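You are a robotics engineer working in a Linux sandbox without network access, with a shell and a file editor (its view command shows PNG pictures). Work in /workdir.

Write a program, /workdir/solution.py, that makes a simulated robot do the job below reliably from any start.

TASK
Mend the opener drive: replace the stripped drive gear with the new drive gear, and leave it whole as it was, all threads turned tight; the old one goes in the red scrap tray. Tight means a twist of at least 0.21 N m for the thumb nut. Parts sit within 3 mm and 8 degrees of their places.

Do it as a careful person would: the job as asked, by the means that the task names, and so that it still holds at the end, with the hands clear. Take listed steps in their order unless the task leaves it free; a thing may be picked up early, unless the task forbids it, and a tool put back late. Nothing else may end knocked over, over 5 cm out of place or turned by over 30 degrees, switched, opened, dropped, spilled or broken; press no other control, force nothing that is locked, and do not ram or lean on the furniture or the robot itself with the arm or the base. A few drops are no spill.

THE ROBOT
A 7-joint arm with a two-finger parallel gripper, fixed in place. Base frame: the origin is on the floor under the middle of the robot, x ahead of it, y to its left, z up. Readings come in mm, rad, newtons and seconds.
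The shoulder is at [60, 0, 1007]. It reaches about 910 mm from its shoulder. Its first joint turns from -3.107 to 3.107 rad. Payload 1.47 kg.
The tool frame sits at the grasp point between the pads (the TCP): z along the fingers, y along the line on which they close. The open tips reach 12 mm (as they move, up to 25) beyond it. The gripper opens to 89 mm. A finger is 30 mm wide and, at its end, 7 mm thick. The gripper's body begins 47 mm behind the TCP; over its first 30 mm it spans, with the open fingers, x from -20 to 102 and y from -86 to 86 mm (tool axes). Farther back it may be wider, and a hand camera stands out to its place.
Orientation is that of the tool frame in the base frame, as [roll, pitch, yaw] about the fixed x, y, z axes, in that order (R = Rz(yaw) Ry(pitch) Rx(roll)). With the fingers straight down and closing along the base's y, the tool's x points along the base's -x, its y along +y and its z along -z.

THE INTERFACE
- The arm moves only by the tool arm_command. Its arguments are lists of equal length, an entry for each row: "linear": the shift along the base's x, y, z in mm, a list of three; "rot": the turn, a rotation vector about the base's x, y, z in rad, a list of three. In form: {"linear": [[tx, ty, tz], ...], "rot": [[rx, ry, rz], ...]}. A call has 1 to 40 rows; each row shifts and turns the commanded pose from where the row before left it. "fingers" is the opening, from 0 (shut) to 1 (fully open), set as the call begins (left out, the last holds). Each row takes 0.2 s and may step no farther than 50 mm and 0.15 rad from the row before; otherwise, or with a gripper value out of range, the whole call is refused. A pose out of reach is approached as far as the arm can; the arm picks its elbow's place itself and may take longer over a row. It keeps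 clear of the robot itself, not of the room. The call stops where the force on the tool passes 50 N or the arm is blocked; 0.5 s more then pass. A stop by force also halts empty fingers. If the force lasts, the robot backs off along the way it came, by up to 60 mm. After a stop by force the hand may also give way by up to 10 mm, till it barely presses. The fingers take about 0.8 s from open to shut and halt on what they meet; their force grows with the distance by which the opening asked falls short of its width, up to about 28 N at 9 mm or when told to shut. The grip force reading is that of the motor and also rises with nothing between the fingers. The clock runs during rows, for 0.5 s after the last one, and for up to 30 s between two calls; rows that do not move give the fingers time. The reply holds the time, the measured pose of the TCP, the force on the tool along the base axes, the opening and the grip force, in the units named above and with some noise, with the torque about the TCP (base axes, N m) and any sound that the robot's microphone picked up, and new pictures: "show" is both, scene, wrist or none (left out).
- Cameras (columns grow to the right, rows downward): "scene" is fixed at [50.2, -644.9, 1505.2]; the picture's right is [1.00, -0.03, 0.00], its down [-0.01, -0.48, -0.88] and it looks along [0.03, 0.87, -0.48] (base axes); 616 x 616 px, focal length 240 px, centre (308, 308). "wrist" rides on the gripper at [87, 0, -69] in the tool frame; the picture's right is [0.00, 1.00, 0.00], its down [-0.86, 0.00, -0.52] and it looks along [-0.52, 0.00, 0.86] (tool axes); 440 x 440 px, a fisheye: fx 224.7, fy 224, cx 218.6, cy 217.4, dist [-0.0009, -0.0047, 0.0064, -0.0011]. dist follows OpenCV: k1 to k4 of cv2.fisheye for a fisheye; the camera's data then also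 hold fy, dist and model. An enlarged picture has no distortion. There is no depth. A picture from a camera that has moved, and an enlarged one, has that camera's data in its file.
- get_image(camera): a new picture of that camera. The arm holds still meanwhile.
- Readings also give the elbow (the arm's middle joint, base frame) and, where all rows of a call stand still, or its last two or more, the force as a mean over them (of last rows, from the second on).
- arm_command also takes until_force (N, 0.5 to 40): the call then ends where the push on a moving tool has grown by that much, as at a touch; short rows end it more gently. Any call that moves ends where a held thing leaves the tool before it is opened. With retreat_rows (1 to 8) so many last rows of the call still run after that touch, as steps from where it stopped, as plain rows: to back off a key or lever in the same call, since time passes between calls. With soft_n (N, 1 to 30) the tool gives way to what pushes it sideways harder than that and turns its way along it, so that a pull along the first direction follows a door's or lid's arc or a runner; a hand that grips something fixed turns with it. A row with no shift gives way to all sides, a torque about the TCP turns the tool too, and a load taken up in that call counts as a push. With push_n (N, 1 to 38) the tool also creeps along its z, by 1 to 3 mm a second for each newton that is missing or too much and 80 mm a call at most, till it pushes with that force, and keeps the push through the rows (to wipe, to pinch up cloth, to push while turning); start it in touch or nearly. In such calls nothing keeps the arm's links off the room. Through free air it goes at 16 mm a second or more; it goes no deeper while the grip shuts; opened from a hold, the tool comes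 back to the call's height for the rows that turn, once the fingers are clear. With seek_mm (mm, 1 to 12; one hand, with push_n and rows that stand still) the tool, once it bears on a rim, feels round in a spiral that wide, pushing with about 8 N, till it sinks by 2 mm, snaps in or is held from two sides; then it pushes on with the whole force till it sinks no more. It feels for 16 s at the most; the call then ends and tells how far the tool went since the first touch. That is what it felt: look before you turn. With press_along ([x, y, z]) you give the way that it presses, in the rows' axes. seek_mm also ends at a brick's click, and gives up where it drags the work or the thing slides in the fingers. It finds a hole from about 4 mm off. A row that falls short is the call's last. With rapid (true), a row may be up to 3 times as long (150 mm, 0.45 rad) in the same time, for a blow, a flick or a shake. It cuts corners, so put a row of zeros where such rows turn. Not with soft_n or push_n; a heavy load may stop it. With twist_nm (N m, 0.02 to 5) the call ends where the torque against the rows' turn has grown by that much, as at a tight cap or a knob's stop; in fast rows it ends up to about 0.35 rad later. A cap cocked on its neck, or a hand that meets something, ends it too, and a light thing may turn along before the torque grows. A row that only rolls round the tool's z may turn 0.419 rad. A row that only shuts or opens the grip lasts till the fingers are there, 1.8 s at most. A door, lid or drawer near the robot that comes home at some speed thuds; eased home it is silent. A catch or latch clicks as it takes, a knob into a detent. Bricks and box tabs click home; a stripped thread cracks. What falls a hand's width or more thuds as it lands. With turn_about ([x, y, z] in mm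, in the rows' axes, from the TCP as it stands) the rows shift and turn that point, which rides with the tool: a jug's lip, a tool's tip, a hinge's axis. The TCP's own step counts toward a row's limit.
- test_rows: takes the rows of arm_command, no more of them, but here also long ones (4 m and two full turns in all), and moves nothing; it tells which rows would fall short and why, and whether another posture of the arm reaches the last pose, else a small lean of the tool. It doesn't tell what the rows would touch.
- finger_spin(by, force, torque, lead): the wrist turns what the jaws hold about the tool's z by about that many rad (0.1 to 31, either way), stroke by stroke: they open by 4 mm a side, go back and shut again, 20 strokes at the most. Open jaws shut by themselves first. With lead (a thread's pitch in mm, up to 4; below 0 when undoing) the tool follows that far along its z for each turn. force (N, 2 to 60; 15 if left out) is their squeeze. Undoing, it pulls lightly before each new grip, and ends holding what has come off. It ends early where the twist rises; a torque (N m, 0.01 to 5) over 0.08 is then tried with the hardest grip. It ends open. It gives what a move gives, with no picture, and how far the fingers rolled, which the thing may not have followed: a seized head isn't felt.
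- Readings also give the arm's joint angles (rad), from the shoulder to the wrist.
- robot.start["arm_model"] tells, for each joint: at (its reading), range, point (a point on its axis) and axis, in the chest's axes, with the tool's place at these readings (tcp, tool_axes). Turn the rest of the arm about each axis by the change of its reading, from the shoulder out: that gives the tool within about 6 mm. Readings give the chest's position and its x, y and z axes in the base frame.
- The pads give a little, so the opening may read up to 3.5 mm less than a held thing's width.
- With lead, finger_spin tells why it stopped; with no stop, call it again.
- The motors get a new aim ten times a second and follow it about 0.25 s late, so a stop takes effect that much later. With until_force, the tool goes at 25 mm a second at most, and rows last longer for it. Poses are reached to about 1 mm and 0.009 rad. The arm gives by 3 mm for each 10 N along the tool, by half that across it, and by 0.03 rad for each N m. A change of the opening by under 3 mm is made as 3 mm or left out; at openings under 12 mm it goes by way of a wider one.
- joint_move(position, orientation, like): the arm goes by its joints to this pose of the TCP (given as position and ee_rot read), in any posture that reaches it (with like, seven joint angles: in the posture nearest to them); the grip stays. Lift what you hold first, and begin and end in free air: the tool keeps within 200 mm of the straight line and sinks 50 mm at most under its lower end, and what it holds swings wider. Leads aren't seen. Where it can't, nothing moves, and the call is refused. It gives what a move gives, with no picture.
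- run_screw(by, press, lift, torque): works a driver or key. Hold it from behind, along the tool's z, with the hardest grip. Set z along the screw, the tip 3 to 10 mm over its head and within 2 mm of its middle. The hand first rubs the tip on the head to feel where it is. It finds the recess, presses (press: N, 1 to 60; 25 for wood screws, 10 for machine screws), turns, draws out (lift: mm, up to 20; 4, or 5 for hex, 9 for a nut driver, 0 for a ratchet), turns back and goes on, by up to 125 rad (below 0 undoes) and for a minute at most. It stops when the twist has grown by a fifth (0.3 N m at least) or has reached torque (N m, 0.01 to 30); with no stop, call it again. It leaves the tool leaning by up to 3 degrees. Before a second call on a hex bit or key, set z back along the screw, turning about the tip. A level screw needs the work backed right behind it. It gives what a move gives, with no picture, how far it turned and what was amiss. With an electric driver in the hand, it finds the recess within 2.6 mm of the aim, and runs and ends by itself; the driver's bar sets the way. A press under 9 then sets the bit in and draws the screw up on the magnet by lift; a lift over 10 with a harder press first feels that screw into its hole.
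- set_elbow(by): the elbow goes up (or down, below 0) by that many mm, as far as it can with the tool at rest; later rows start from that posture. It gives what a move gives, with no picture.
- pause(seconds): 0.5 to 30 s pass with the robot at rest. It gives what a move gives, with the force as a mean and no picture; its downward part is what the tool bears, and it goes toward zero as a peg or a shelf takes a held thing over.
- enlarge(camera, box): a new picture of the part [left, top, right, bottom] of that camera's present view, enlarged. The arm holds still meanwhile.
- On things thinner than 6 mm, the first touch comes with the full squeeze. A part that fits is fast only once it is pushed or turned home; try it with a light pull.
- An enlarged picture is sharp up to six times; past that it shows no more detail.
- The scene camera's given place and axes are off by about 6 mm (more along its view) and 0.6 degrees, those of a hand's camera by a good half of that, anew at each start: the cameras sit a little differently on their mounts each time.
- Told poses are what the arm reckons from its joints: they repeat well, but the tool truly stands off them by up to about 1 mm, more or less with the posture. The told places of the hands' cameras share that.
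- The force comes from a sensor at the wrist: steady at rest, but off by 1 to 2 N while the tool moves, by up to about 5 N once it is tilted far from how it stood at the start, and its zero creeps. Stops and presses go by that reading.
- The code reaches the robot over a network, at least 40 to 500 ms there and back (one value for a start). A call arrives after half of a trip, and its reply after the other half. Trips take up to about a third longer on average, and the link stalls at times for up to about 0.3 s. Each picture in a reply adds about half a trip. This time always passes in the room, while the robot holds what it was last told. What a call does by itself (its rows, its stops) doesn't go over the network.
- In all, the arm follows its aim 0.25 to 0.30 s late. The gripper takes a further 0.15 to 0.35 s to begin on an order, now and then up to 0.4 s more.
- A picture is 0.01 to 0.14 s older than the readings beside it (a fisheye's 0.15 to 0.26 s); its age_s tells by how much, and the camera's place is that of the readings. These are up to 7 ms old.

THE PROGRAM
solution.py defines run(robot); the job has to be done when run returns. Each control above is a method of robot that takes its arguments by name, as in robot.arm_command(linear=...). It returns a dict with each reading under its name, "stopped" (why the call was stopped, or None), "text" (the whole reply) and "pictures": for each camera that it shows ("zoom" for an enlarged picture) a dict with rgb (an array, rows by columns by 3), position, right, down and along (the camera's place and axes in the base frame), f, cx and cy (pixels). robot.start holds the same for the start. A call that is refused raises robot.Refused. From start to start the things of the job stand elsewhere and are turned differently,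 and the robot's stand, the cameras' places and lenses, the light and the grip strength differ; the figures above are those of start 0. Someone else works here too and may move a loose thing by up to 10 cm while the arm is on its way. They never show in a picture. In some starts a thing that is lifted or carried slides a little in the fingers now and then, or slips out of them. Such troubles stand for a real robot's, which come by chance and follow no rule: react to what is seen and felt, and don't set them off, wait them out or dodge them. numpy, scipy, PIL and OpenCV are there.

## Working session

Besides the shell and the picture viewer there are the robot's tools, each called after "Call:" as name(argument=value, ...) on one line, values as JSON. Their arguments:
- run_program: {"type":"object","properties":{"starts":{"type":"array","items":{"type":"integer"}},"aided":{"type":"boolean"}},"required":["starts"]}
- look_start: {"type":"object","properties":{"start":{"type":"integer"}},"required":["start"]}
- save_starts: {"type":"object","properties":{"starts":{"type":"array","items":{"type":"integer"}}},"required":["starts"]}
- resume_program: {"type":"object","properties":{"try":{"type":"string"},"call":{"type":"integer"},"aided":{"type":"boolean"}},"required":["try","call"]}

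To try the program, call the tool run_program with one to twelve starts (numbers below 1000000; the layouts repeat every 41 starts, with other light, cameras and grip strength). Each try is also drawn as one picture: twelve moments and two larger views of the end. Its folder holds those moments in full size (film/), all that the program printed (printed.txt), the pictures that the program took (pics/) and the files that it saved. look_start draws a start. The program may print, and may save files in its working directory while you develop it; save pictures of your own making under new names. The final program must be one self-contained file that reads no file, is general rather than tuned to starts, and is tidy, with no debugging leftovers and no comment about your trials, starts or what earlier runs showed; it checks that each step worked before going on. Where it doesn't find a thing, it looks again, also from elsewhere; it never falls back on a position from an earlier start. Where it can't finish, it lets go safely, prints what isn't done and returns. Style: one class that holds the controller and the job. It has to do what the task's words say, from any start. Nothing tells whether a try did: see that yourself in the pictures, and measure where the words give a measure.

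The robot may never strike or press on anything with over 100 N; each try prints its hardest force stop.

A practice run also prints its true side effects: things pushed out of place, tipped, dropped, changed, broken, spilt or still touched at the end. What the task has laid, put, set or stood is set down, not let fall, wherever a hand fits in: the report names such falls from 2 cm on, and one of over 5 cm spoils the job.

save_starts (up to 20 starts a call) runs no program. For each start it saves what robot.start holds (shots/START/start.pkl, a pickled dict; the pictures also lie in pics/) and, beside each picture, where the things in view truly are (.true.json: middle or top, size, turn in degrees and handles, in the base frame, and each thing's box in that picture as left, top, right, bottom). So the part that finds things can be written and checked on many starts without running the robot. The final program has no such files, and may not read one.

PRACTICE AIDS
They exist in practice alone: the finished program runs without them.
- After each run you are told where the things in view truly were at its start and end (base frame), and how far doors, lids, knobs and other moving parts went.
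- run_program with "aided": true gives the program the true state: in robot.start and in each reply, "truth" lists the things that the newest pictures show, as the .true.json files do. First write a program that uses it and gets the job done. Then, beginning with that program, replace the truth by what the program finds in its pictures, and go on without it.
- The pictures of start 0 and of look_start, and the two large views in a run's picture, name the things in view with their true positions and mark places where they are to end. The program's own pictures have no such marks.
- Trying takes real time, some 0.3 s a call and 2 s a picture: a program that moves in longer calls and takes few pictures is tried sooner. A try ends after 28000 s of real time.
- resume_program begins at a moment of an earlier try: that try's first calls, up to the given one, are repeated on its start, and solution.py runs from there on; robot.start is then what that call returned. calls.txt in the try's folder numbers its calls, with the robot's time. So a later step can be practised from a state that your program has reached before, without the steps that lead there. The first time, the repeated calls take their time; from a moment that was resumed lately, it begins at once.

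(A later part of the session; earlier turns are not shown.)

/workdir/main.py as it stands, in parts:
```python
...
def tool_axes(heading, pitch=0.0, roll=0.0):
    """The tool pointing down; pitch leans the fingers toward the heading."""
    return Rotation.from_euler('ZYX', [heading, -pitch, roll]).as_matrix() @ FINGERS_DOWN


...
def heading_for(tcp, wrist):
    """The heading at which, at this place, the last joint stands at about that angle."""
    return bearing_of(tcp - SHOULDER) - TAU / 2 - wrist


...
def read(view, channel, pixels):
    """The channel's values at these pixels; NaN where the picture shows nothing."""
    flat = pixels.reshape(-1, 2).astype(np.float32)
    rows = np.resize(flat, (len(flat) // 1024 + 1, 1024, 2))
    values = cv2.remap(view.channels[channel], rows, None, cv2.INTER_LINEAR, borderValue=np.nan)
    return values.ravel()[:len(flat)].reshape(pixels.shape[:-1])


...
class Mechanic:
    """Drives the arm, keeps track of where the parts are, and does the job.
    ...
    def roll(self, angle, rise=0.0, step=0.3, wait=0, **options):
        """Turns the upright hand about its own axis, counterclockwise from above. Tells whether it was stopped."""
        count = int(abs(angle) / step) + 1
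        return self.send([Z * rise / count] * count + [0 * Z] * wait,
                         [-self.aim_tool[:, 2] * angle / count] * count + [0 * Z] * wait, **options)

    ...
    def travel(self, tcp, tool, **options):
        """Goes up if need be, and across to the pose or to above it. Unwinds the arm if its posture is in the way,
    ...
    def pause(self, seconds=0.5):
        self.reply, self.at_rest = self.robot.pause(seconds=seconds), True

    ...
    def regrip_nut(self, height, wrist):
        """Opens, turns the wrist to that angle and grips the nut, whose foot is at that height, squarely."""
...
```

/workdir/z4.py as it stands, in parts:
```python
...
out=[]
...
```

Call:
run_program(starts=[31,32,33,34,35,36,37,38,39,40])

```text
start 31: the program ran to its end; ended at 650 s after 445 calls; force stops 0; side effects: none; picture: runs/044_start31/film.png
truly, at the start (base frame, mm): new drive gear middle [503.0, 362.0, 758.0], turned 175.0 degrees; shaft bracket middle [382.0, 467.0, 830.0], turned -45.0 degrees; limit gear middle [382.0, 467.0, 844.0], turned -45.0 degrees; thumb nut middle [382.0, 467.0, 858.0], turned -45.0 degrees; stripped drive gear middle [382.0, 467.0, 804.0], turned -45.0 degrees; scrap top [180.0, 542.0, 744.0], turned -44.0 degrees
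truly, at the end (base frame, mm): new drive gear middle [381.0, 466.0, 804.0], turned 135.0 degrees; shaft bracket middle [382.0, 467.0, 830.0], turned -45.0 degrees; limit gear middle [381.0, 467.0, 844.0], turned -47.0 degrees; thumb nut middle [382.0, 467.0, 858.0], turned -20.0 degrees; stripped drive gear middle [181.0, 544.0, 762.0], turned -45.0 degrees; scrap top [180.0, 542.0, 744.0], turned -44.0 degrees; red scrap tray middle [180.0, 542.0, 755.0], turned -44.0 degrees; leaflet middle [505.0, 651.0, 873.0], turned -45.0 degrees
The drive is mended and the stripped gear is in the scrap tray.

start 32: the program ran to its end; ended at 702 s after 464 calls; force stops 0; side effects: none; picture: runs/044_start32/film.png
truly, at the start (base frame, mm): new drive gear middle [498.0, 243.0, 758.0], turned -39.0 degrees; shaft bracket middle [523.0, 467.0, 830.0], turned -45.0 degrees; limit gear middle [523.0, 467.0, 844.0], turned -45.0 degrees; thumb nut middle [523.0, 467.0, 858.0], turned -45.0 degrees; stripped drive gear middle [523.0, 467.0, 804.0], turned -45.0 degrees; scrap top [321.0, 588.0, 744.0], turned -24.0 degrees; red scrap tray middle [321.0, 588.0, 755.0], turned -24.0 degrees
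truly, at the end (base frame, mm): new drive gear middle [523.0, 467.0, 804.0], turned 135.0 degrees; shaft bracket middle [523.0, 467.0, 830.0], turned -46.0 degrees; limit gear middle [523.0, 467.0, 844.0], turned -47.0 degrees; thumb nut middle [523.0, 467.0, 858.0], turned -175.0 degrees; stripped drive gear middle [323.0, 589.0, 762.0], turned -45.0 degrees; scrap top [321.0, 588.0, 744.0], turned -24.0 degrees; red scrap tray middle [321.0, 588.0, 755.0], turned -24.0 degrees; leaflet middle [721.0, 663.0, 873.0], turned -36.0 degrees
The drive is mended and the stripped gear is in the scrap tray.

start 33: the program ran to its end; ended at 732 s after 458 calls; force stops 0; side effects: none; picture: runs/044_start33/film.png
truly, at the start (base frame, mm): new drive gear middle [441.0, 237.0, 758.0], turned 84.0 degrees; shaft bracket middle [382.0, 396.0, 830.0], turned -45.0 degrees; limit gear middle [382.0, 396.0, 844.0], turned -45.0 degrees; thumb nut middle [382.0, 396.0, 858.0], turned -45.0 degrees; stripped drive gear middle [382.0, 396.0, 804.0], turned -45.0 degrees; scrap top [199.0, 491.0, 744.0], turned -47.0 degrees; seed fence middle [-29.0, 643.0, 763.0], turned -45.0 degrees; seed fence middle [1.0, 672.0, 763.0], turned -45.0 degrees; red scrap tray middle [199.0, 491.0, 755.0], turned -47.0 degrees; feeder perch middle [34.0, 706.0, 771.0], turned -45.0 degrees; feeder perch middle [64.0, 735.0, 771.0], turned -45.0 degrees
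truly, at the end (base frame, mm): new drive gear middle [382.0, 396.0, 804.0], turned -45.0 degrees; shaft bracket middle [382.0, 396.0, 830.0], turned -46.0 degrees; limit gear middle [382.0, 397.0, 844.0], turned -45.0 degrees; thumb nut middle [382.0, 396.0, 858.0], turned 50.0 degrees; stripped drive gear middle [200.0, 493.0, 762.0], turned -45.0 degrees; scrap top [199.0, 491.0, 744.0], turned -47.0 degrees; red scrap tray middle [199.0, 491.0, 755.0], turned -47.0 degrees
The drive is mended and the stripped gear is in the scrap tray.

start 34: the program ran to its end; ended at 708 s after 456 calls; force stops 0; side effects: none; picture: runs/044_start34/film.png
truly, at the start (base frame, mm): new drive gear middle [470.0, 273.0, 758.0], turned 151.0 degrees; shaft bracket middle [417.0, 431.0, 830.0], turned -45.0 degrees; limit gear middle [417.0, 431.0, 844.0], turned -45.0 degrees; thumb nut middle [417.0, 431.0, 858.0], turned -45.0 degrees; stripped drive gear middle [417.0, 431.0, 804.0], turned -45.0 degrees; scrap top [251.0, 558.0, 744.0], turned -47.0 degrees; red scrap tray middle [251.0, 558.0, 755.0], turned -47.0 degrees; leaflet middle [548.0, 623.0, 873.0], turned -33.0 degrees
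truly, at the end (base frame, mm): new drive gear middle [417.0, 432.0, 804.0], turned 136.0 degrees; shaft bracket middle [417.0, 432.0, 830.0], turned -45.0 degrees; limit gear middle [417.0, 432.0, 844.0], turned -44.0 degrees; thumb nut middle [417.0, 431.0, 858.0], turned -1.0 degrees; stripped drive gear middle [250.0, 559.0, 762.0], turned -45.0 degrees; scrap top [251.0, 558.0, 744.0], turned -47.0 degrees; red scrap tray middle [251.0, 558.0, 755.0], turned -47.0 degrees; leaflet middle [548.0, 623.0, 873.0], turned -33.0 degrees
The drive is mended and the stripped gear is in the scrap tray.

start 35: the program ran to its end; ended at 796 s after 465 calls; force stops 0; side effects: none; picture: runs/044_start35/film.png
truly, at the start (base frame, mm): new drive gear middle [353.0, 421.0, 758.0], turned -89.0 degrees; shaft bracket middle [417.0, 502.0, 830.0], turned -45.0 degrees; limit gear middle [417.0, 502.0, 844.0], turned -45.0 degrees; thumb nut middle [417.0, 502.0, 858.0], turned -45.0 degrees; stripped drive gear middle [417.0, 502.0, 804.0], turned -45.0 degrees; scrap top [303.0, 637.0, 744.0], turned -64.0 degrees
truly, at the end (base frame, mm): new drive gear middle [417.0, 503.0, 804.0], turned 135.0 degrees; shaft bracket middle [417.0, 503.0, 830.0], turned -45.0 degrees; limit gear middle [417.0, 502.0, 844.0], turned -44.0 degrees; thumb nut middle [417.0, 502.0, 858.0], turned -178.0 degrees; stripped drive gear middle [306.0, 640.0, 762.0], turned -45.0 degrees; scrap top [303.0, 637.0, 744.0], turned -64.0 degrees; red scrap tray middle [303.0, 637.0, 755.0], turned -64.0 degrees; leaflet middle [587.0, 732.0, 873.0], turned -65.0 degrees
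The drive is mended and the stripped gear is in the scrap tray.

start 36: the program ran to its end; ended at 705 s after 457 calls; force stops 0; side effects: none; picture: runs/044_start36/film.png
truly, at the start (base frame, mm): new drive gear middle [613.0, 426.0, 758.0], turned -4.0 degrees; shaft bracket middle [488.0, 502.0, 830.0], turned -45.0 degrees; limit gear middle [488.0, 502.0, 844.0], turned -45.0 degrees; thumb nut middle [488.0, 502.0, 858.0], turned -45.0 degrees; stripped drive gear middle [488.0, 502.0, 804.0], turned -45.0 degrees; scrap top [349.0, 676.0, 744.0], turned -47.0 degrees
truly, at the end (base frame, mm): new drive gear middle [488.0, 502.0, 804.0], turned 134.0 degrees; shaft bracket middle [488.0, 503.0, 830.0], turned -45.0 degrees; limit gear middle [488.0, 503.0, 844.0], turned -45.0 degrees; thumb nut middle [488.0, 502.0, 858.0], turned 159.0 degrees; stripped drive gear middle [343.0, 675.0, 762.0], turned -134.0 degrees; scrap top [349.0, 676.0, 744.0], turned -47.0 degrees; red scrap tray middle [349.0, 676.0, 755.0], turned -47.0 degrees
The drive is mended and the stripped gear is in the scrap tray.

start 37: the program ran to its end; ended at 716 s after 457 calls; force stops 0; side effects: none; picture: runs/044_start37/film.png
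truly, at the start (base frame, mm): new drive gear middle [400.0, 371.0, 758.0], turned -113.0 degrees; shaft bracket middle [346.0, 573.0, 830.0], turned -45.0 degrees; limit gear middle [346.0, 573.0, 844.0], turned -45.0 degrees; thumb nut middle [346.0, 573.0, 858.0], turned -45.0 degrees; stripped drive gear middle [346.0, 573.0, 804.0], turned -45.0 degrees; scrap top [151.0, 715.0, 744.0], turned -21.0 degrees
truly, at the end (base frame, mm): new drive gear middle [346.0, 573.0, 804.0], turned 135.0 degrees; shaft bracket middle [347.0, 573.0, 830.0], turned -45.0 degrees; limit gear middle [346.0, 573.0, 844.0], turned -44.0 degrees; thumb nut middle [346.0, 573.0, 858.0], turned 128.0 degrees; stripped drive gear middle [160.0, 691.0, 762.0], turned -45.0 degrees; scrap top [151.0, 715.0, 744.0], turned -21.0 degrees; red scrap tray middle [151.0, 715.0, 755.0], turned -21.0 degrees
The drive is mended and the stripped gear is in the scrap tray.

start 38: the program ran to its end; ended at 709 s after 437 calls; force stops 0; side effects: none; picture: runs/044_start38/film.png
truly, at the start (base frame, mm): new drive gear middle [521.0, 285.0, 758.0], turned -153.0 degrees; shaft bracket middle [417.0, 431.0, 830.0], turned -45.0 degrees; limit gear middle [417.0, 431.0, 844.0], turned -45.0 degrees; thumb nut middle [417.0, 431.0, 858.0], turned -45.0 degrees; stripped drive gear middle [417.0, 431.0, 804.0], turned -45.0 degrees; scrap top [235.0, 533.0, 744.0], turned -49.0 degrees; leaflet middle [570.0, 586.0, 873.0], turned -42.0 degrees; red scrap tray middle [235.0, 533.0, 755.0], turned -49.0 degrees
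truly, at the end (base frame, mm): new drive gear middle [418.0, 431.0, 804.0], turned 134.0 degrees; shaft bracket middle [417.0, 432.0, 830.0], turned -46.0 degrees; limit gear middle [417.0, 432.0, 844.0], turned -48.0 degrees; thumb nut middle [417.0, 431.0, 858.0], turned 15.0 degrees; stripped drive gear middle [237.0, 534.0, 762.0], turned -45.0 degrees; scrap top [235.0, 533.0, 744.0], turned -49.0 degrees; red scrap tray middle [235.0, 533.0, 755.0], turned -49.0 degrees; leaflet middle [570.0, 586.0, 873.0], turned -42.0 degrees
The drive is mended and the stripped gear is in the scrap tray.

start 39: the program ran to its end; ended at 806 s after 472 calls; force stops 0; side effects: none; picture: runs/044_start39/film.png
truly, at the start (base frame, mm): new drive gear middle [493.0, 348.0, 758.0], turned 133.0 degrees; shaft bracket middle [417.0, 502.0, 830.0], turned -45.0 degrees; limit gear middle [417.0, 502.0, 844.0], turned -45.0 degrees; thumb nut middle [417.0, 502.0, 858.0], turned -45.0 degrees; stripped drive gear middle [417.0, 502.0, 804.0], turned -45.0 degrees; scrap top [272.0, 621.0, 744.0], turned -64.0 degrees; red scrap tray middle [272.0, 621.0, 755.0], turned -64.0 degrees
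truly, at the end (base frame, mm): new drive gear middle [417.0, 503.0, 804.0], turned -45.0 degrees; shaft bracket middle [418.0, 502.0, 830.0], turned -45.0 degrees; limit gear middle [417.0, 502.0, 844.0], turned -46.0 degrees; thumb nut middle [417.0, 502.0, 858.0], turned -171.0 degrees; stripped drive gear middle [271.0, 620.0, 762.0], turned -45.0 degrees; scrap top [272.0, 621.0, 744.0], turned -64.0 degrees; red scrap tray middle [272.0, 621.0, 755.0], turned -64.0 degrees; leaflet middle [593.0, 761.0, 873.0], turned -49.0 degrees
The drive is mended and the stripped gear is in the scrap tray.

start 40: the program ran to its end; ended at 712 s after 472 calls; force stops 0; side effects: none; picture: runs/044_start40/film.png
truly, at the start (base frame, mm): new drive gear middle [551.0, 516.0, 758.0], turned 98.0 degrees; shaft bracket middle [382.0, 537.0, 830.0], turned -45.0 degrees; limit gear middle [382.0, 537.0, 844.0], turned -45.0 degrees; thumb nut middle [382.0, 537.0, 858.0], turned -45.0 degrees; stripped drive gear middle [382.0, 537.0, 804.0], turned -45.0 degrees; scrap top [267.0, 706.0, 744.0], turned -74.0 degrees; red scrap tray middle [267.0, 706.0, 755.0], turned -74.0 degrees
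truly, at the end (base frame, mm): new drive gear middle [382.0, 538.0, 804.0], turned -45.0 degrees; shaft bracket middle [382.0, 538.0, 830.0], turned -46.0 degrees; limit gear middle [382.0, 538.0, 844.0], turned -46.0 degrees; thumb nut middle [382.0, 537.0, 858.0], turned -161.0 degrees; stripped drive gear middle [258.0, 687.0, 762.0], turned -45.0 degrees; scrap top [267.0, 706.0, 744.0], turned -74.0 degrees; red scrap tray middle [267.0, 706.0, 755.0], turned -74.0 degrees
The drive is mended and the stripped gear is in the scrap tray.
```

```bash
cd /workdir && ls runs/044_start31 runs/044_start31/film; head -12 runs/044_start31/calls.txt; cat runs/044_start31/printed.txt; python - <<'E'
import glob,re
for s in range(31,41):
    L=[l.split() for l in open(f'runs/044_start{s}/calls.txt') if re.match(r'\d',l)]
    long=[(int(a[0]),round(float(a[1])-float(b[1]),1)) for b,a in zip(L,L[1:]) if a[3]=='pause' and float(a[1])-float(b[1])>1.9]
    print(s,len(L),'long pauses',long,'pics',len(glob.glob(f'runs/044_start{s}/pics/*.png')))
E
```

```text
runs/044_start31:
calls.txt
film
film.png
pics
printed.txt
solution.py

runs/044_start31/film:
00_0s.png
01_25s.png
02_60s.png
03_87s.png
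04_114s.png
05_159s.png
06_199s.png
07_275s.png
08_349s.png
09_434s.png
10_603s.png
11_650s.png
1 5.9 s joint_move
2 7.0 s pause
3 7.1 s get_image
4 10.3 s arm_command
5 11.3 s pause
6 11.4 s enlarge
7 12.8 s arm_command
8 13.9 s pause
9 14.0 s enlarge
10 15.2 s arm_command
11 16.3 s pause
12 16.3 s enlarge
The drive is mended and the stripped gear is in the scrap tray.
31 445 long pauses [] pics 60
32 464 long pauses [(186, 2.5)] pics 64
33 458 long pauses [] pics 61
34 456 long pauses [(298, 2.6)] pics 66
35 465 long pauses [(282, 2.7)] pics 68
36 457 long pauses [] pics 63
37 457 long pauses [] pics 60
38 437 long pauses [] pics 60
39 472 long pauses [] pics 60
40 472 long pauses [(368, 2.5)] pics 64
```

View /workdir/runs/044_start40/film.png

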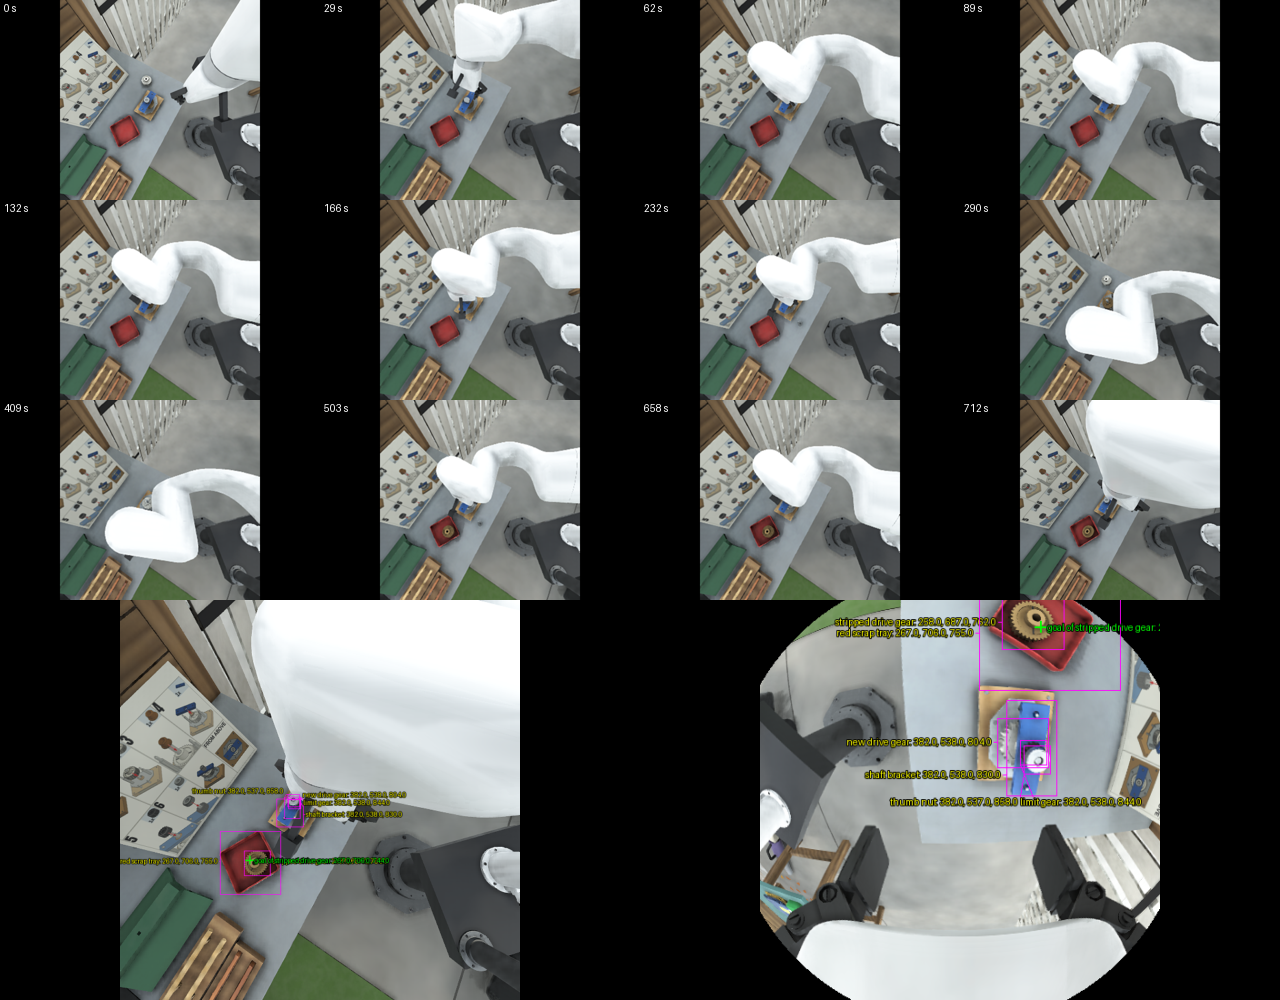

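```bash
cd /workdir && cat > z8.py <<'E'
import glob,cv2,numpy as np,os
def sheet(ims,n,out):
    while len(ims)%n: ims.append(np.zeros_like(ims[0]))
    cv2.imwrite(out,np.vstack([np.hstack(ims[i:i+n]) for i in range(0,len(ims),n)]))
def load(p,size):
    im=cv2.resize(cv2.imread(p),(size,size),interpolation=cv2.INTER_AREA)
    cv2.putText(im,p.split('/')[1][4:]+' '+os.path.basename(p)[:-4],(4,14),0,0.45,(0,255,255),1); return im
ims=[]
for s,c in ((32,186),(34,298),(35,282),(40,368)):
    P=sorted(glob.glob(f'runs/044_start{s}/pics/*.png')); k=[int(os.path.basename(p)[:3]) for p in P]
    i=next(i for i,x in enumerate(k) if x>c)
    ims+=[load(p,290) for p in P[i-2:i+4]]
sheet(ims,6,'a.png')
ims=[]
for s in range(31,41):
    P=sorted(glob.glob(f'runs/044_start{s}/pics/*.png'))
    lo=-15 if s!=40 else -19
    ims+=[load(p,180) for p in P[lo:lo+9]]+[load(P[-1],180)]
sheet(ims,10,'b.png')
E
python z8.py
```

```text
(no output)
```

View /workdir/a.png

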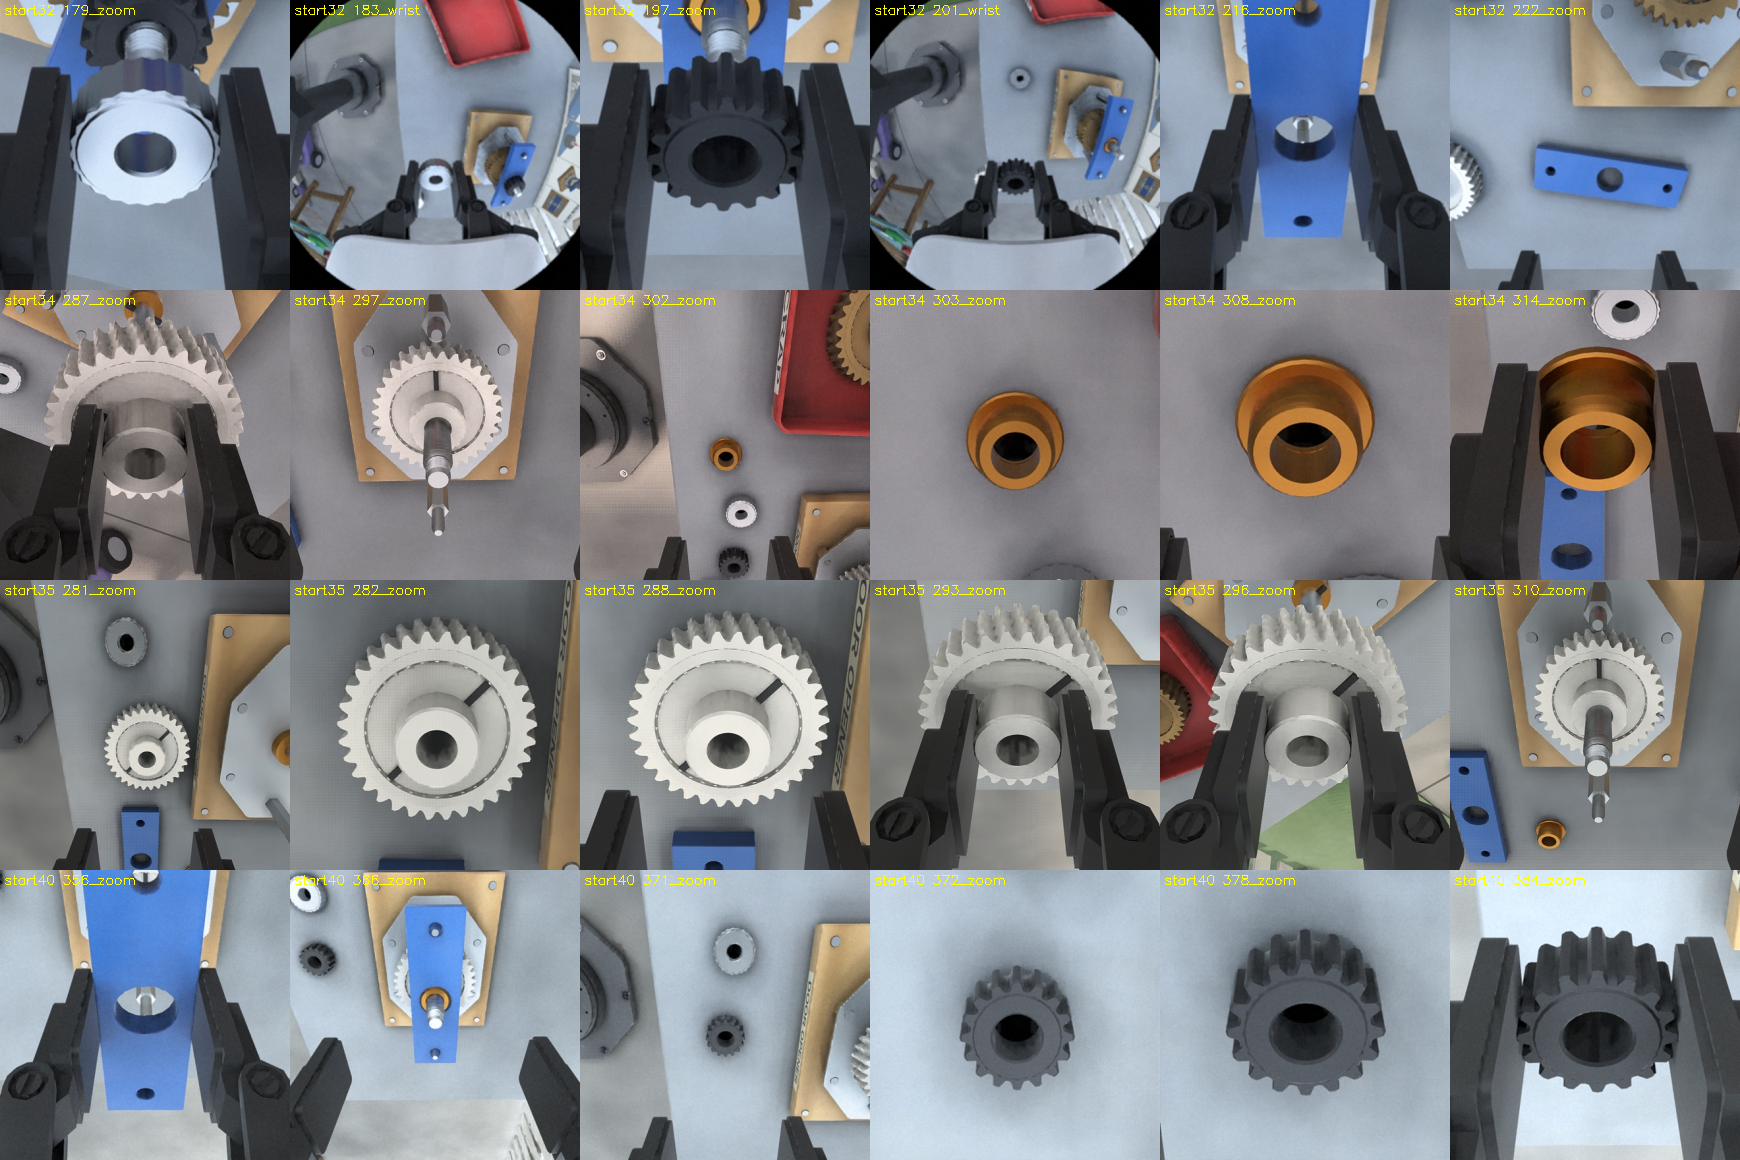

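View /workdir/b.png

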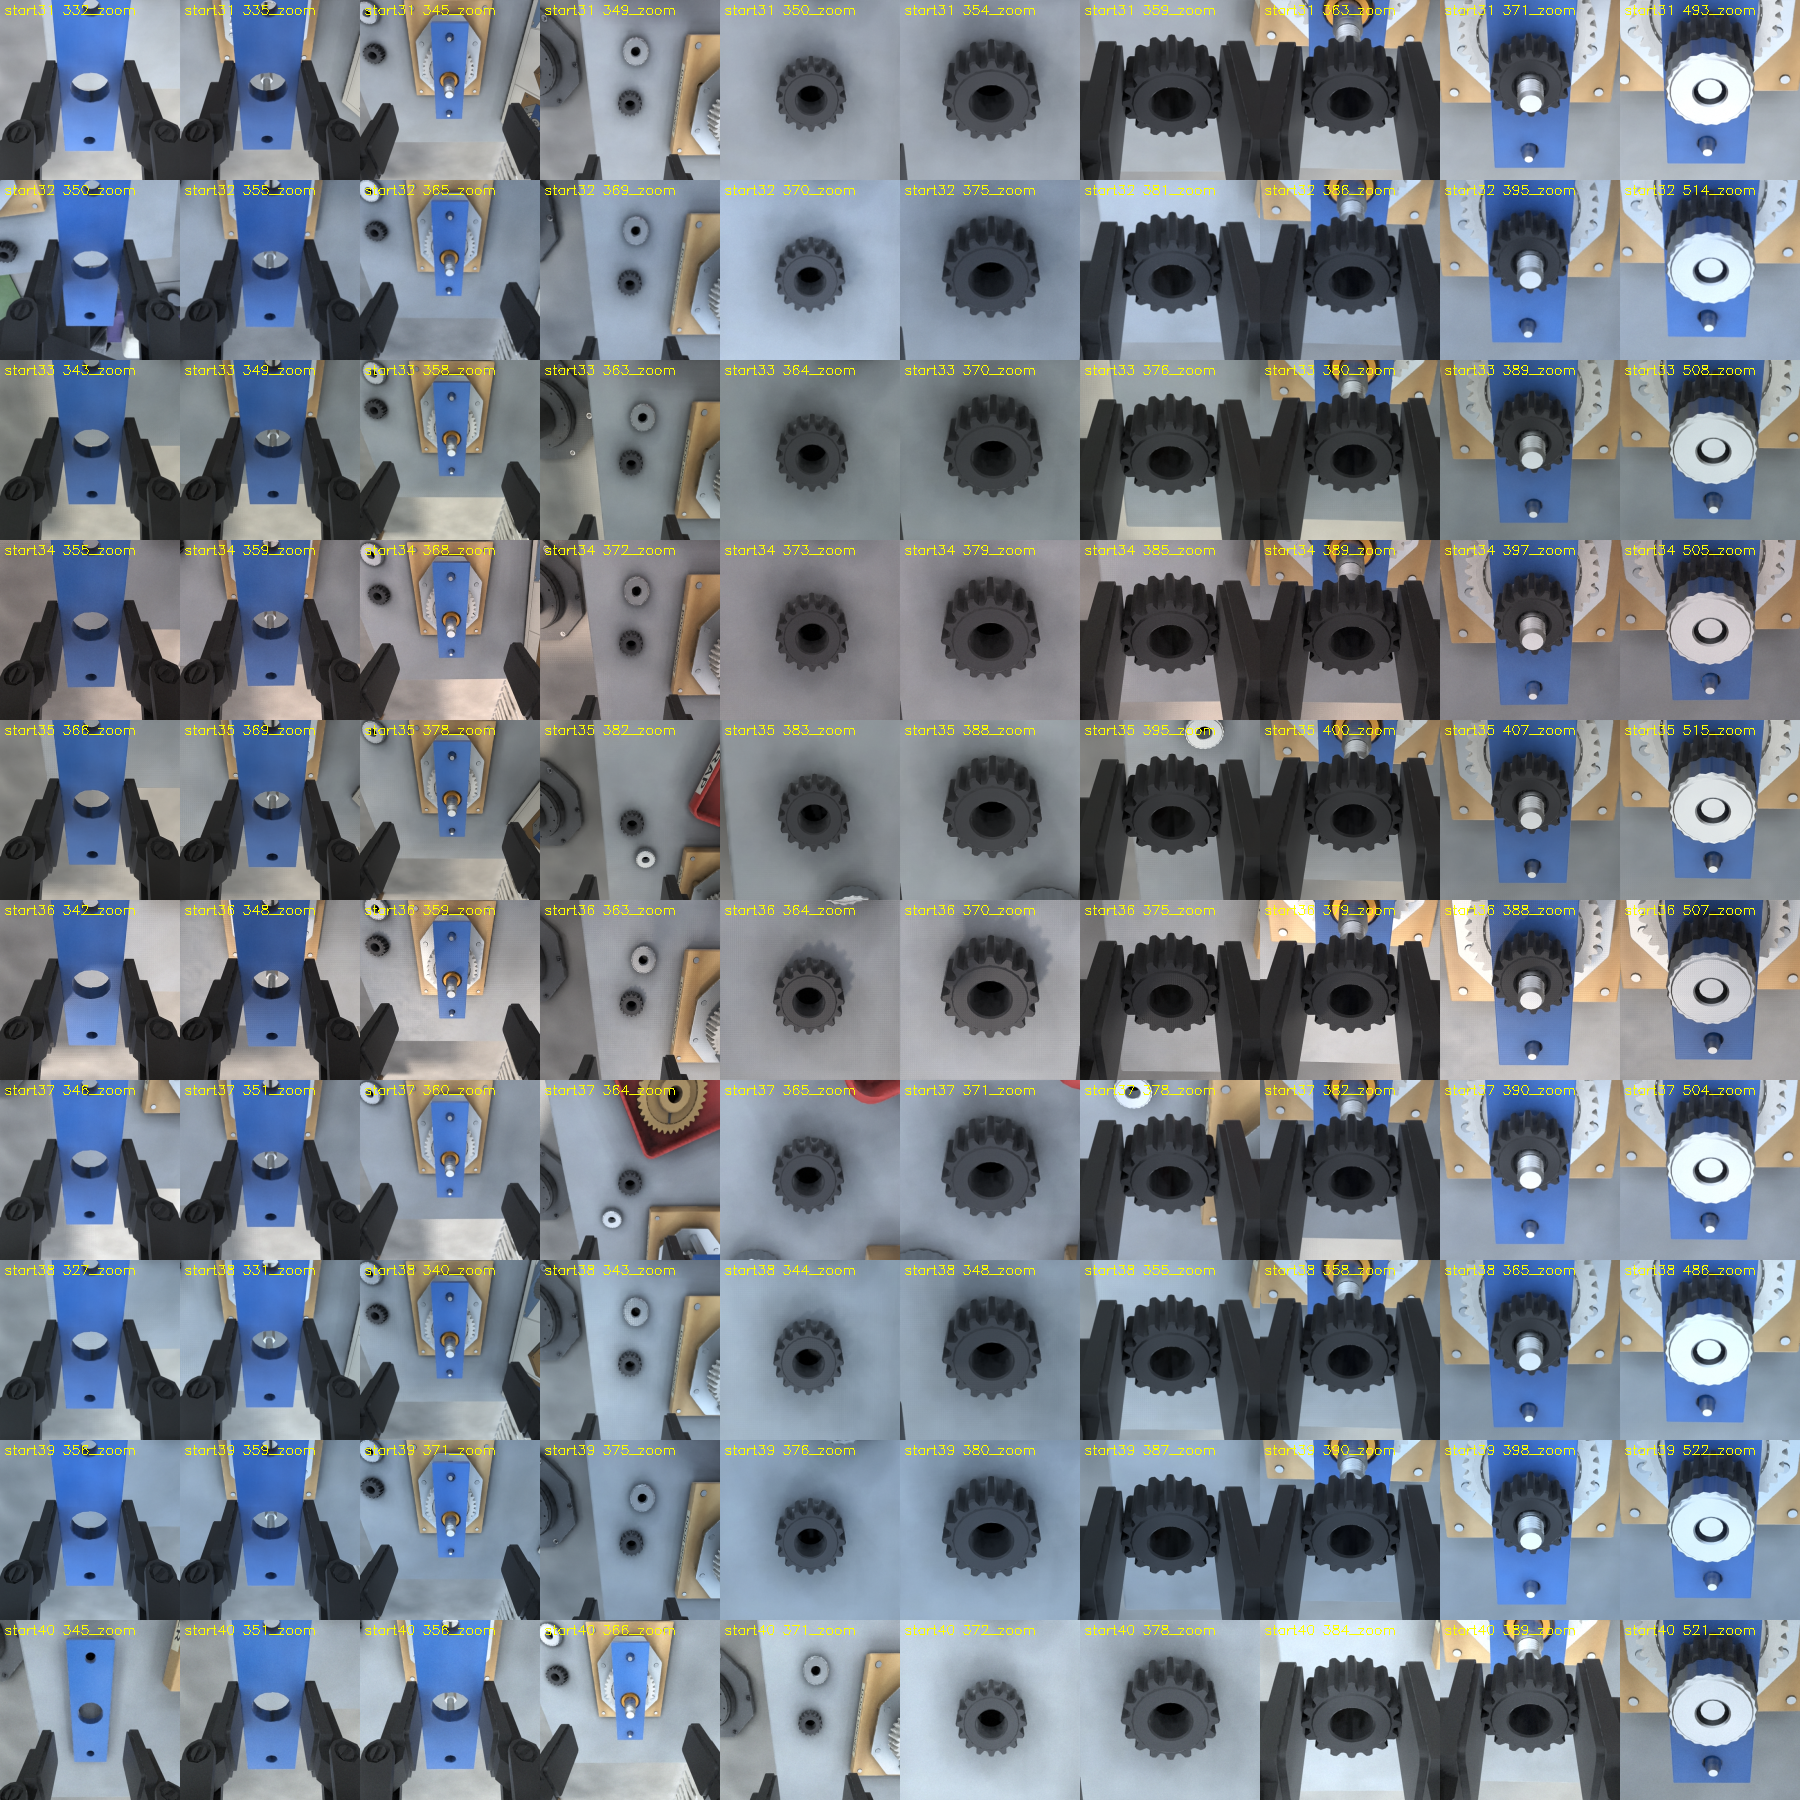

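```bash
cd /workdir && cat > z9.py <<'E'
exec(open('z8.py').read().split('ims=[]')[0])
import re
ims=[]
for s,c in ((32,186),(34,298),(35,282),(40,368)):
    P=sorted(glob.glob(f'runs/044_start{s}/pics/*.png'))[2:]
    L=[l.split() for l in open(f'runs/044_start{s}/calls.txt') if re.match(r'\d',l)]
    shots=[int(a[0]) for a in L if a[3] in ('get_image','enlarge')]
    assert len(shots)==len(P)
    i=next(i for i,x in enumerate(shots) if x>c)
    ims+=[load(p,290) for p in P[i-2:i+4]]
sheet(ims,6,'a.png')
E
python z9.py
```

```text
(no output)
```

View /workdir/a.png

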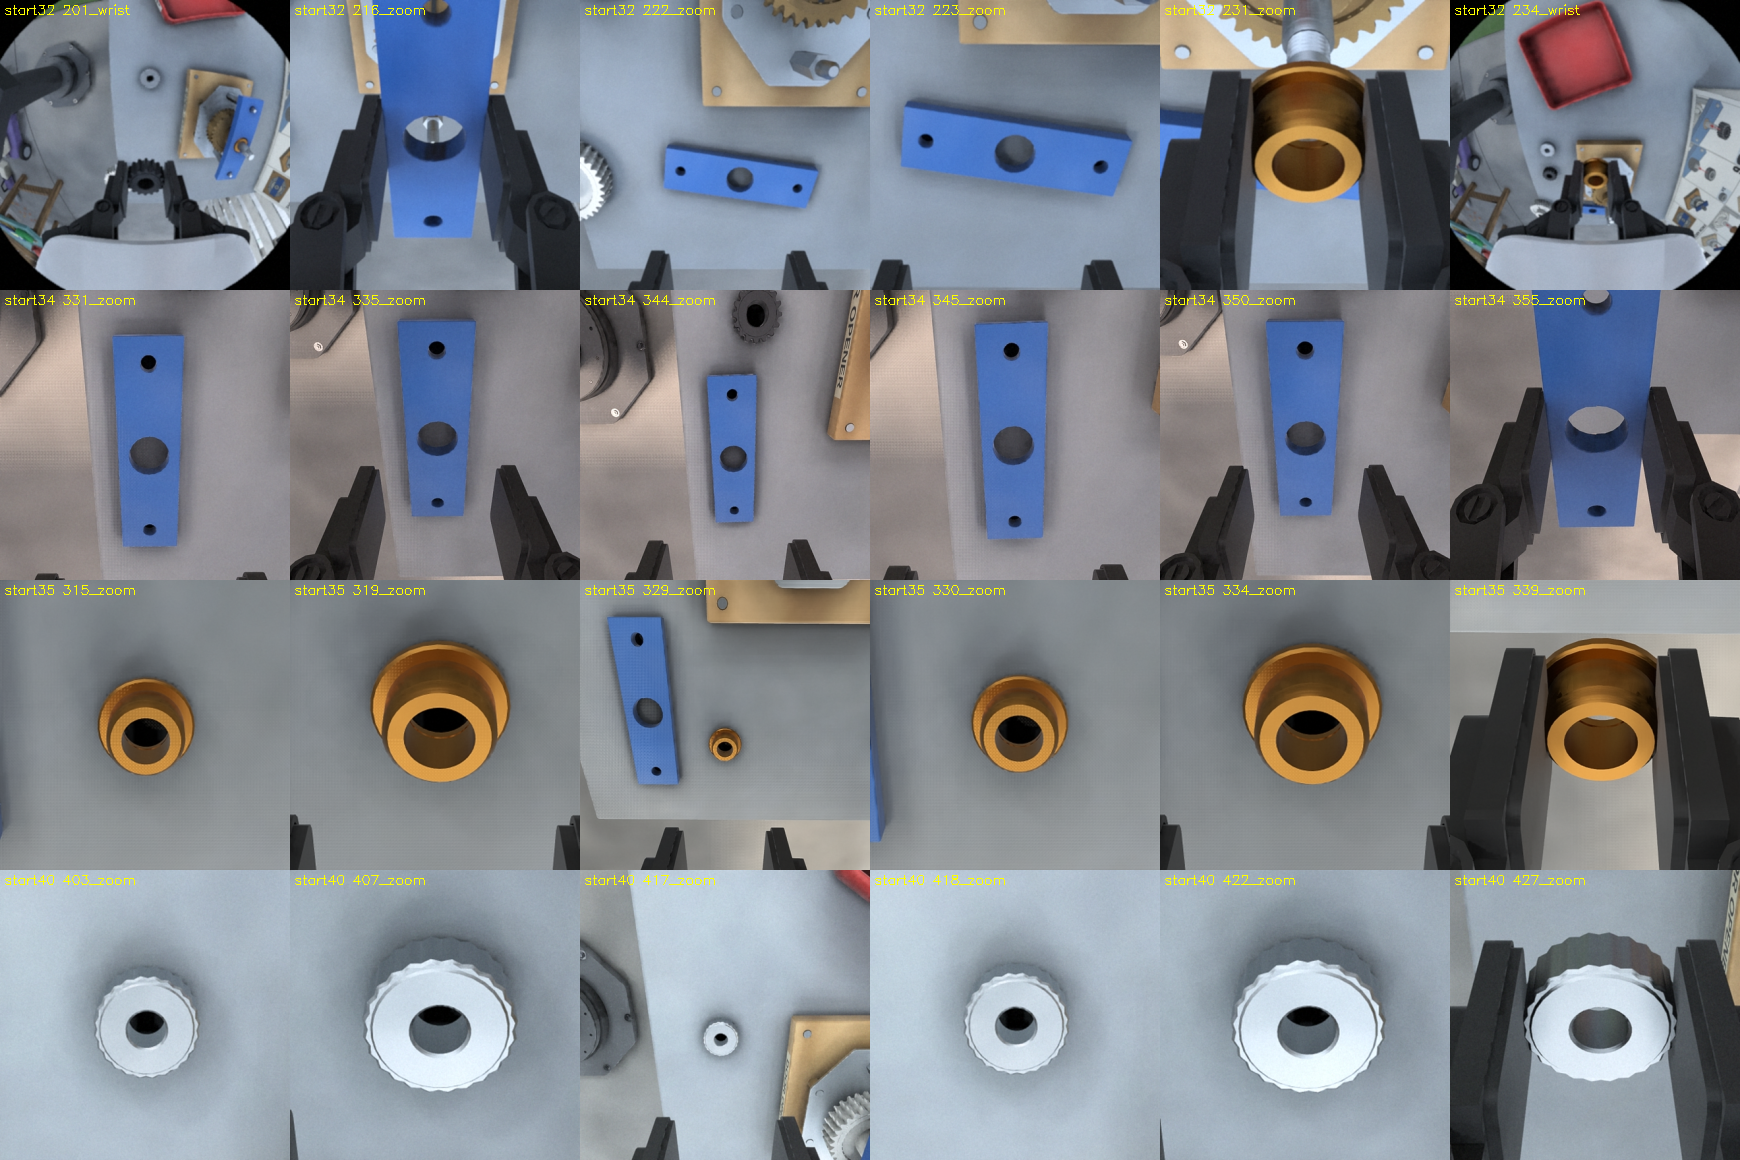

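```bash
cd /workdir && cp main.py final.py && cat h_check.py && cat > h_probe.py <<'E'

def run(robot):
    m = Mechanic(robot)
    m.pause(); r = robot.get_image(camera='wrist')
    nut = next(t for t in r['truth'] if t['name'] == 'thumb nut')
    m.origin = np.array([*nut['centre'][:2], 740.0]); m.bearing = m.heading
    m.travel(m.origin, tool_axes(heading_for(m.origin, 0.5)), fingers=1.0)
    idle = m.regrip_nut(112.5, 0.5)
    zero = idle['torque'][2]; out = []
    for _ in range(22):
        m.roll(0.012, wait=2); out.append(round(zero - m.reply['torque'][2], 2))
    print('break-away twist', max(out), out)
E
cat main.py h_probe.py > solution.py; for s in 31 32 33 34 35 36 37 38 39 40; do tail -1 runs/044_start$s/calls.txt; done
```

```text
def HOOK(m):
    def mend():
        r = m.robot.get_image(camera='wrist')
        t = [x for x in r['truth'] if x['name'] == 'thumb nut'][0]
        m.origin = np.array([t['centre'][0], t['centre'][1], 740.0]); m.bearing = -TAU / 8
        print('yaw', t['yaw'])
        m.travel(m.origin, tool_axes(heading_for(m.origin, 1.0)), fingers=1.0)
        idle = m.regrip_nut(112.5, 1.0)
        tw = []
        for k in range(30):
            m.roll(0.012, wait=2)
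            r = m.robot.get_image(camera='wrist')
            t = [x for x in r['truth'] if x['name'] == 'thumb nut']
            tw.append((round(m.reply['torque'][2] - idle['torque'][2], 2), t and t[0]['yaw']))
        print(tw)
        m.open_jaws(45); m.rise()
    m.mend = mend
445 650.2 s arm_command
464 701.9 s arm_command
458 732.3 s set_elbow
456 707.7 s set_elbow
465 795.4 s arm_command
457 704.9 s set_elbow
457 716.0 s set_elbow
437 709.3 s arm_command
472 806.2 s set_elbow
472 712.5 s arm_command
```

Call:
resume_program(try="044_start31", call=445, aided=true)

```text
start 31: the program ran to its end; ended at 688 s after 30 calls; force stops 0; side effects: og nut is still touched; picture: runs/045_start31/film.png
truly, at the start (base frame, mm): new drive gear middle [503.0, 362.0, 758.0], turned 175.0 degrees; shaft bracket middle [382.0, 467.0, 830.0], turned -45.0 degrees; limit gear middle [382.0, 467.0, 844.0], turned -45.0 degrees; thumb nut middle [382.0, 467.0, 858.0], turned -45.0 degrees; stripped drive gear middle [382.0, 467.0, 804.0], turned -45.0 degrees; scrap top [180.0, 542.0, 744.0], turned -44.0 degrees
truly, at the end (base frame, mm): new drive gear middle [381.0, 466.0, 804.0], turned 136.0 degrees; shaft bracket middle [382.0, 467.0, 830.0], turned -44.0 degrees; limit gear middle [381.0, 467.0, 844.0], turned -42.0 degrees; thumb nut middle [382.0, 467.0, 858.0], turned -5.0 degrees; stripped drive gear middle [181.0, 544.0, 762.0], turned -45.0 degrees; scrap top [180.0, 542.0, 744.0], turned -44.0 degrees; leaflet middle [505.0, 651.0, 873.0], turned -45.0 degrees; red scrap tray middle [180.0, 542.0, 755.0], turned -44.0 degrees
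break-away twist 0.31 [0.31, 0.26, 0.12, 0.29, 0.25, 0.06, 0.08, 0.01, 0.25, 0.05, 0.04, 0.14, 0.04, 0.09, 0.06, 0.05, 0.04, 0.04, 0.04, 0.03, 0.02, 0.03]
```

Call:
resume_program(try="044_start32", call=464, aided=true)

```text
start 32: the program ran to its end; ended at 740 s after 30 calls; force stops 0; side effects: og nut is still touched; picture: runs/046_start32/film.png
truly, at the start (base frame, mm): new drive gear middle [498.0, 243.0, 758.0], turned -39.0 degrees; shaft bracket middle [523.0, 467.0, 830.0], turned -45.0 degrees; limit gear middle [523.0, 467.0, 844.0], turned -45.0 degrees; thumb nut middle [523.0, 467.0, 858.0], turned -45.0 degrees; stripped drive gear middle [523.0, 467.0, 804.0], turned -45.0 degrees; scrap top [321.0, 588.0, 744.0], turned -24.0 degrees; red scrap tray middle [321.0, 588.0, 755.0], turned -24.0 degrees
truly, at the end (base frame, mm): new drive gear middle [523.0, 467.0, 804.0], turned 136.0 degrees; shaft bracket middle [523.0, 467.0, 830.0], turned -44.0 degrees; limit gear middle [523.0, 467.0, 844.0], turned -43.0 degrees; thumb nut middle [523.0, 467.0, 858.0], turned -168.0 degrees; stripped drive gear middle [323.0, 589.0, 762.0], turned -45.0 degrees; scrap top [321.0, 588.0, 744.0], turned -24.0 degrees; red scrap tray middle [321.0, 588.0, 755.0], turned -24.0 degrees; leaflet middle [721.0, 663.0, 873.0], turned -36.0 degrees
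break-away twist 0.26 [0.13, 0.03, 0.04, -0.03, 0.03, -0.07, 0.06, 0.1, 0.13, 0.11, 0.12, 0.18, 0.15, 0.23, 0.13, 0.15, 0.12, 0.26, 0.14, 0.06, 0.05, 0.13]
```

Call:
resume_program(try="044_start33", call=458, aided=true)

```text
start 33: the program ran to its end; ended at 774 s after 30 calls; force stops 0; side effects: og nut is still touched; picture: runs/047_start33/film.png
truly, at the start (base frame, mm): new drive gear middle [441.0, 237.0, 758.0], turned 84.0 degrees; shaft bracket middle [382.0, 396.0, 830.0], turned -45.0 degrees; limit gear middle [382.0, 396.0, 844.0], turned -45.0 degrees; thumb nut middle [382.0, 396.0, 858.0], turned -45.0 degrees; stripped drive gear middle [382.0, 396.0, 804.0], turned -45.0 degrees; scrap top [199.0, 491.0, 744.0], turned -47.0 degrees; seed fence middle [-29.0, 643.0, 763.0], turned -45.0 degrees; seed fence middle [1.0, 672.0, 763.0], turned -45.0 degrees; red scrap tray middle [199.0, 491.0, 755.0], turned -47.0 degrees; feeder perch middle [34.0, 706.0, 771.0], turned -45.0 degrees; feeder perch middle [64.0, 735.0, 771.0], turned -45.0 degrees
truly, at the end (base frame, mm): new drive gear middle [382.0, 396.0, 804.0], turned -45.0 degrees; shaft bracket middle [382.0, 396.0, 830.0], turned -45.0 degrees; limit gear middle [382.0, 396.0, 844.0], turned -42.0 degrees; thumb nut middle [382.0, 396.0, 858.0], turned 58.0 degrees; stripped drive gear middle [200.0, 493.0, 762.0], turned -45.0 degrees; scrap top [199.0, 491.0, 744.0], turned -47.0 degrees; red scrap tray middle [199.0, 491.0, 755.0], turned -47.0 degrees; leaflet middle [630.0, 645.0, 873.0], turned -51.0 degrees
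break-away twist 0.2 [0.1, 0.03, -0.01, 0.05, 0.04, 0.07, 0.05, 0.08, 0.16, 0.17, 0.2, 0.15, 0.07, 0.13, 0.05, 0.16, 0.15, 0.09, 0.08, 0.05, 0.05, 0.04]
```

Call:
resume_program(try="044_start34", call=456, aided=true)

```text
start 34: the program ran to its end; ended at 747 s after 29 calls; force stops 0; side effects: og nut is still touched; picture: runs/048_start34/film.png
truly, at the start (base frame, mm): new drive gear middle [470.0, 273.0, 758.0], turned 151.0 degrees; shaft bracket middle [417.0, 431.0, 830.0], turned -45.0 degrees; limit gear middle [417.0, 431.0, 844.0], turned -45.0 degrees; thumb nut middle [417.0, 431.0, 858.0], turned -45.0 degrees; stripped drive gear middle [417.0, 431.0, 804.0], turned -45.0 degrees; scrap top [251.0, 558.0, 744.0], turned -47.0 degrees; red scrap tray middle [251.0, 558.0, 755.0], turned -47.0 degrees; leaflet middle [548.0, 623.0, 873.0], turned -33.0 degrees
truly, at the end (base frame, mm): new drive gear middle [417.0, 432.0, 804.0], turned 137.0 degrees; shaft bracket middle [417.0, 432.0, 830.0], turned -45.0 degrees; limit gear middle [417.0, 432.0, 844.0], turned -40.0 degrees; thumb nut middle [417.0, 431.0, 858.0], turned 11.0 degrees; stripped drive gear middle [250.0, 559.0, 762.0], turned -45.0 degrees; scrap top [251.0, 558.0, 744.0], turned -47.0 degrees; leaflet middle [548.0, 623.0, 873.0], turned -33.0 degrees; red scrap tray middle [251.0, 558.0, 755.0], turned -47.0 degrees
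break-away twist 0.29 [0.11, 0.15, 0.13, 0.15, 0.29, 0.24, 0.14, 0.14, 0.1, 0.0, 0.14, 0.04, 0.05, 0.1, 0.06, 0.05, 0.05, 0.04, 0.05, 0.04, 0.04, 0.04]
```

Call:
resume_program(try="044_start35", call=465, aided=true)

```text
start 35: the program ran to its end; ended at 841 s after 30 calls; force stops 0; side effects: og nut is still touched; picture: runs/049_start35/film.png
truly, at the start (base frame, mm): new drive gear middle [353.0, 421.0, 758.0], turned -89.0 degrees; shaft bracket middle [417.0, 502.0, 830.0], turned -45.0 degrees; limit gear middle [417.0, 502.0, 844.0], turned -45.0 degrees; thumb nut middle [417.0, 502.0, 858.0], turned -45.0 degrees; stripped drive gear middle [417.0, 502.0, 804.0], turned -45.0 degrees; scrap top [303.0, 637.0, 744.0], turned -64.0 degrees
truly, at the end (base frame, mm): new drive gear middle [417.0, 503.0, 804.0], turned 136.0 degrees; shaft bracket middle [417.0, 503.0, 830.0], turned -44.0 degrees; limit gear middle [417.0, 502.0, 844.0], turned -38.0 degrees; thumb nut middle [417.0, 502.0, 858.0], turned -166.0 degrees; stripped drive gear middle [306.0, 640.0, 762.0], turned -45.0 degrees; scrap top [303.0, 637.0, 744.0], turned -64.0 degrees; red scrap tray middle [303.0, 637.0, 755.0], turned -64.0 degrees; leaflet middle [587.0, 732.0, 873.0], turned -65.0 degrees
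break-away twist 0.36 [0.36, 0.3, 0.2, 0.26, 0.14, 0.15, 0.27, 0.31, 0.19, 0.28, 0.1, 0.25, 0.21, 0.21, 0.07, 0.05, 0.07, 0.06, 0.06, 0.05, 0.04, 0.03]
```

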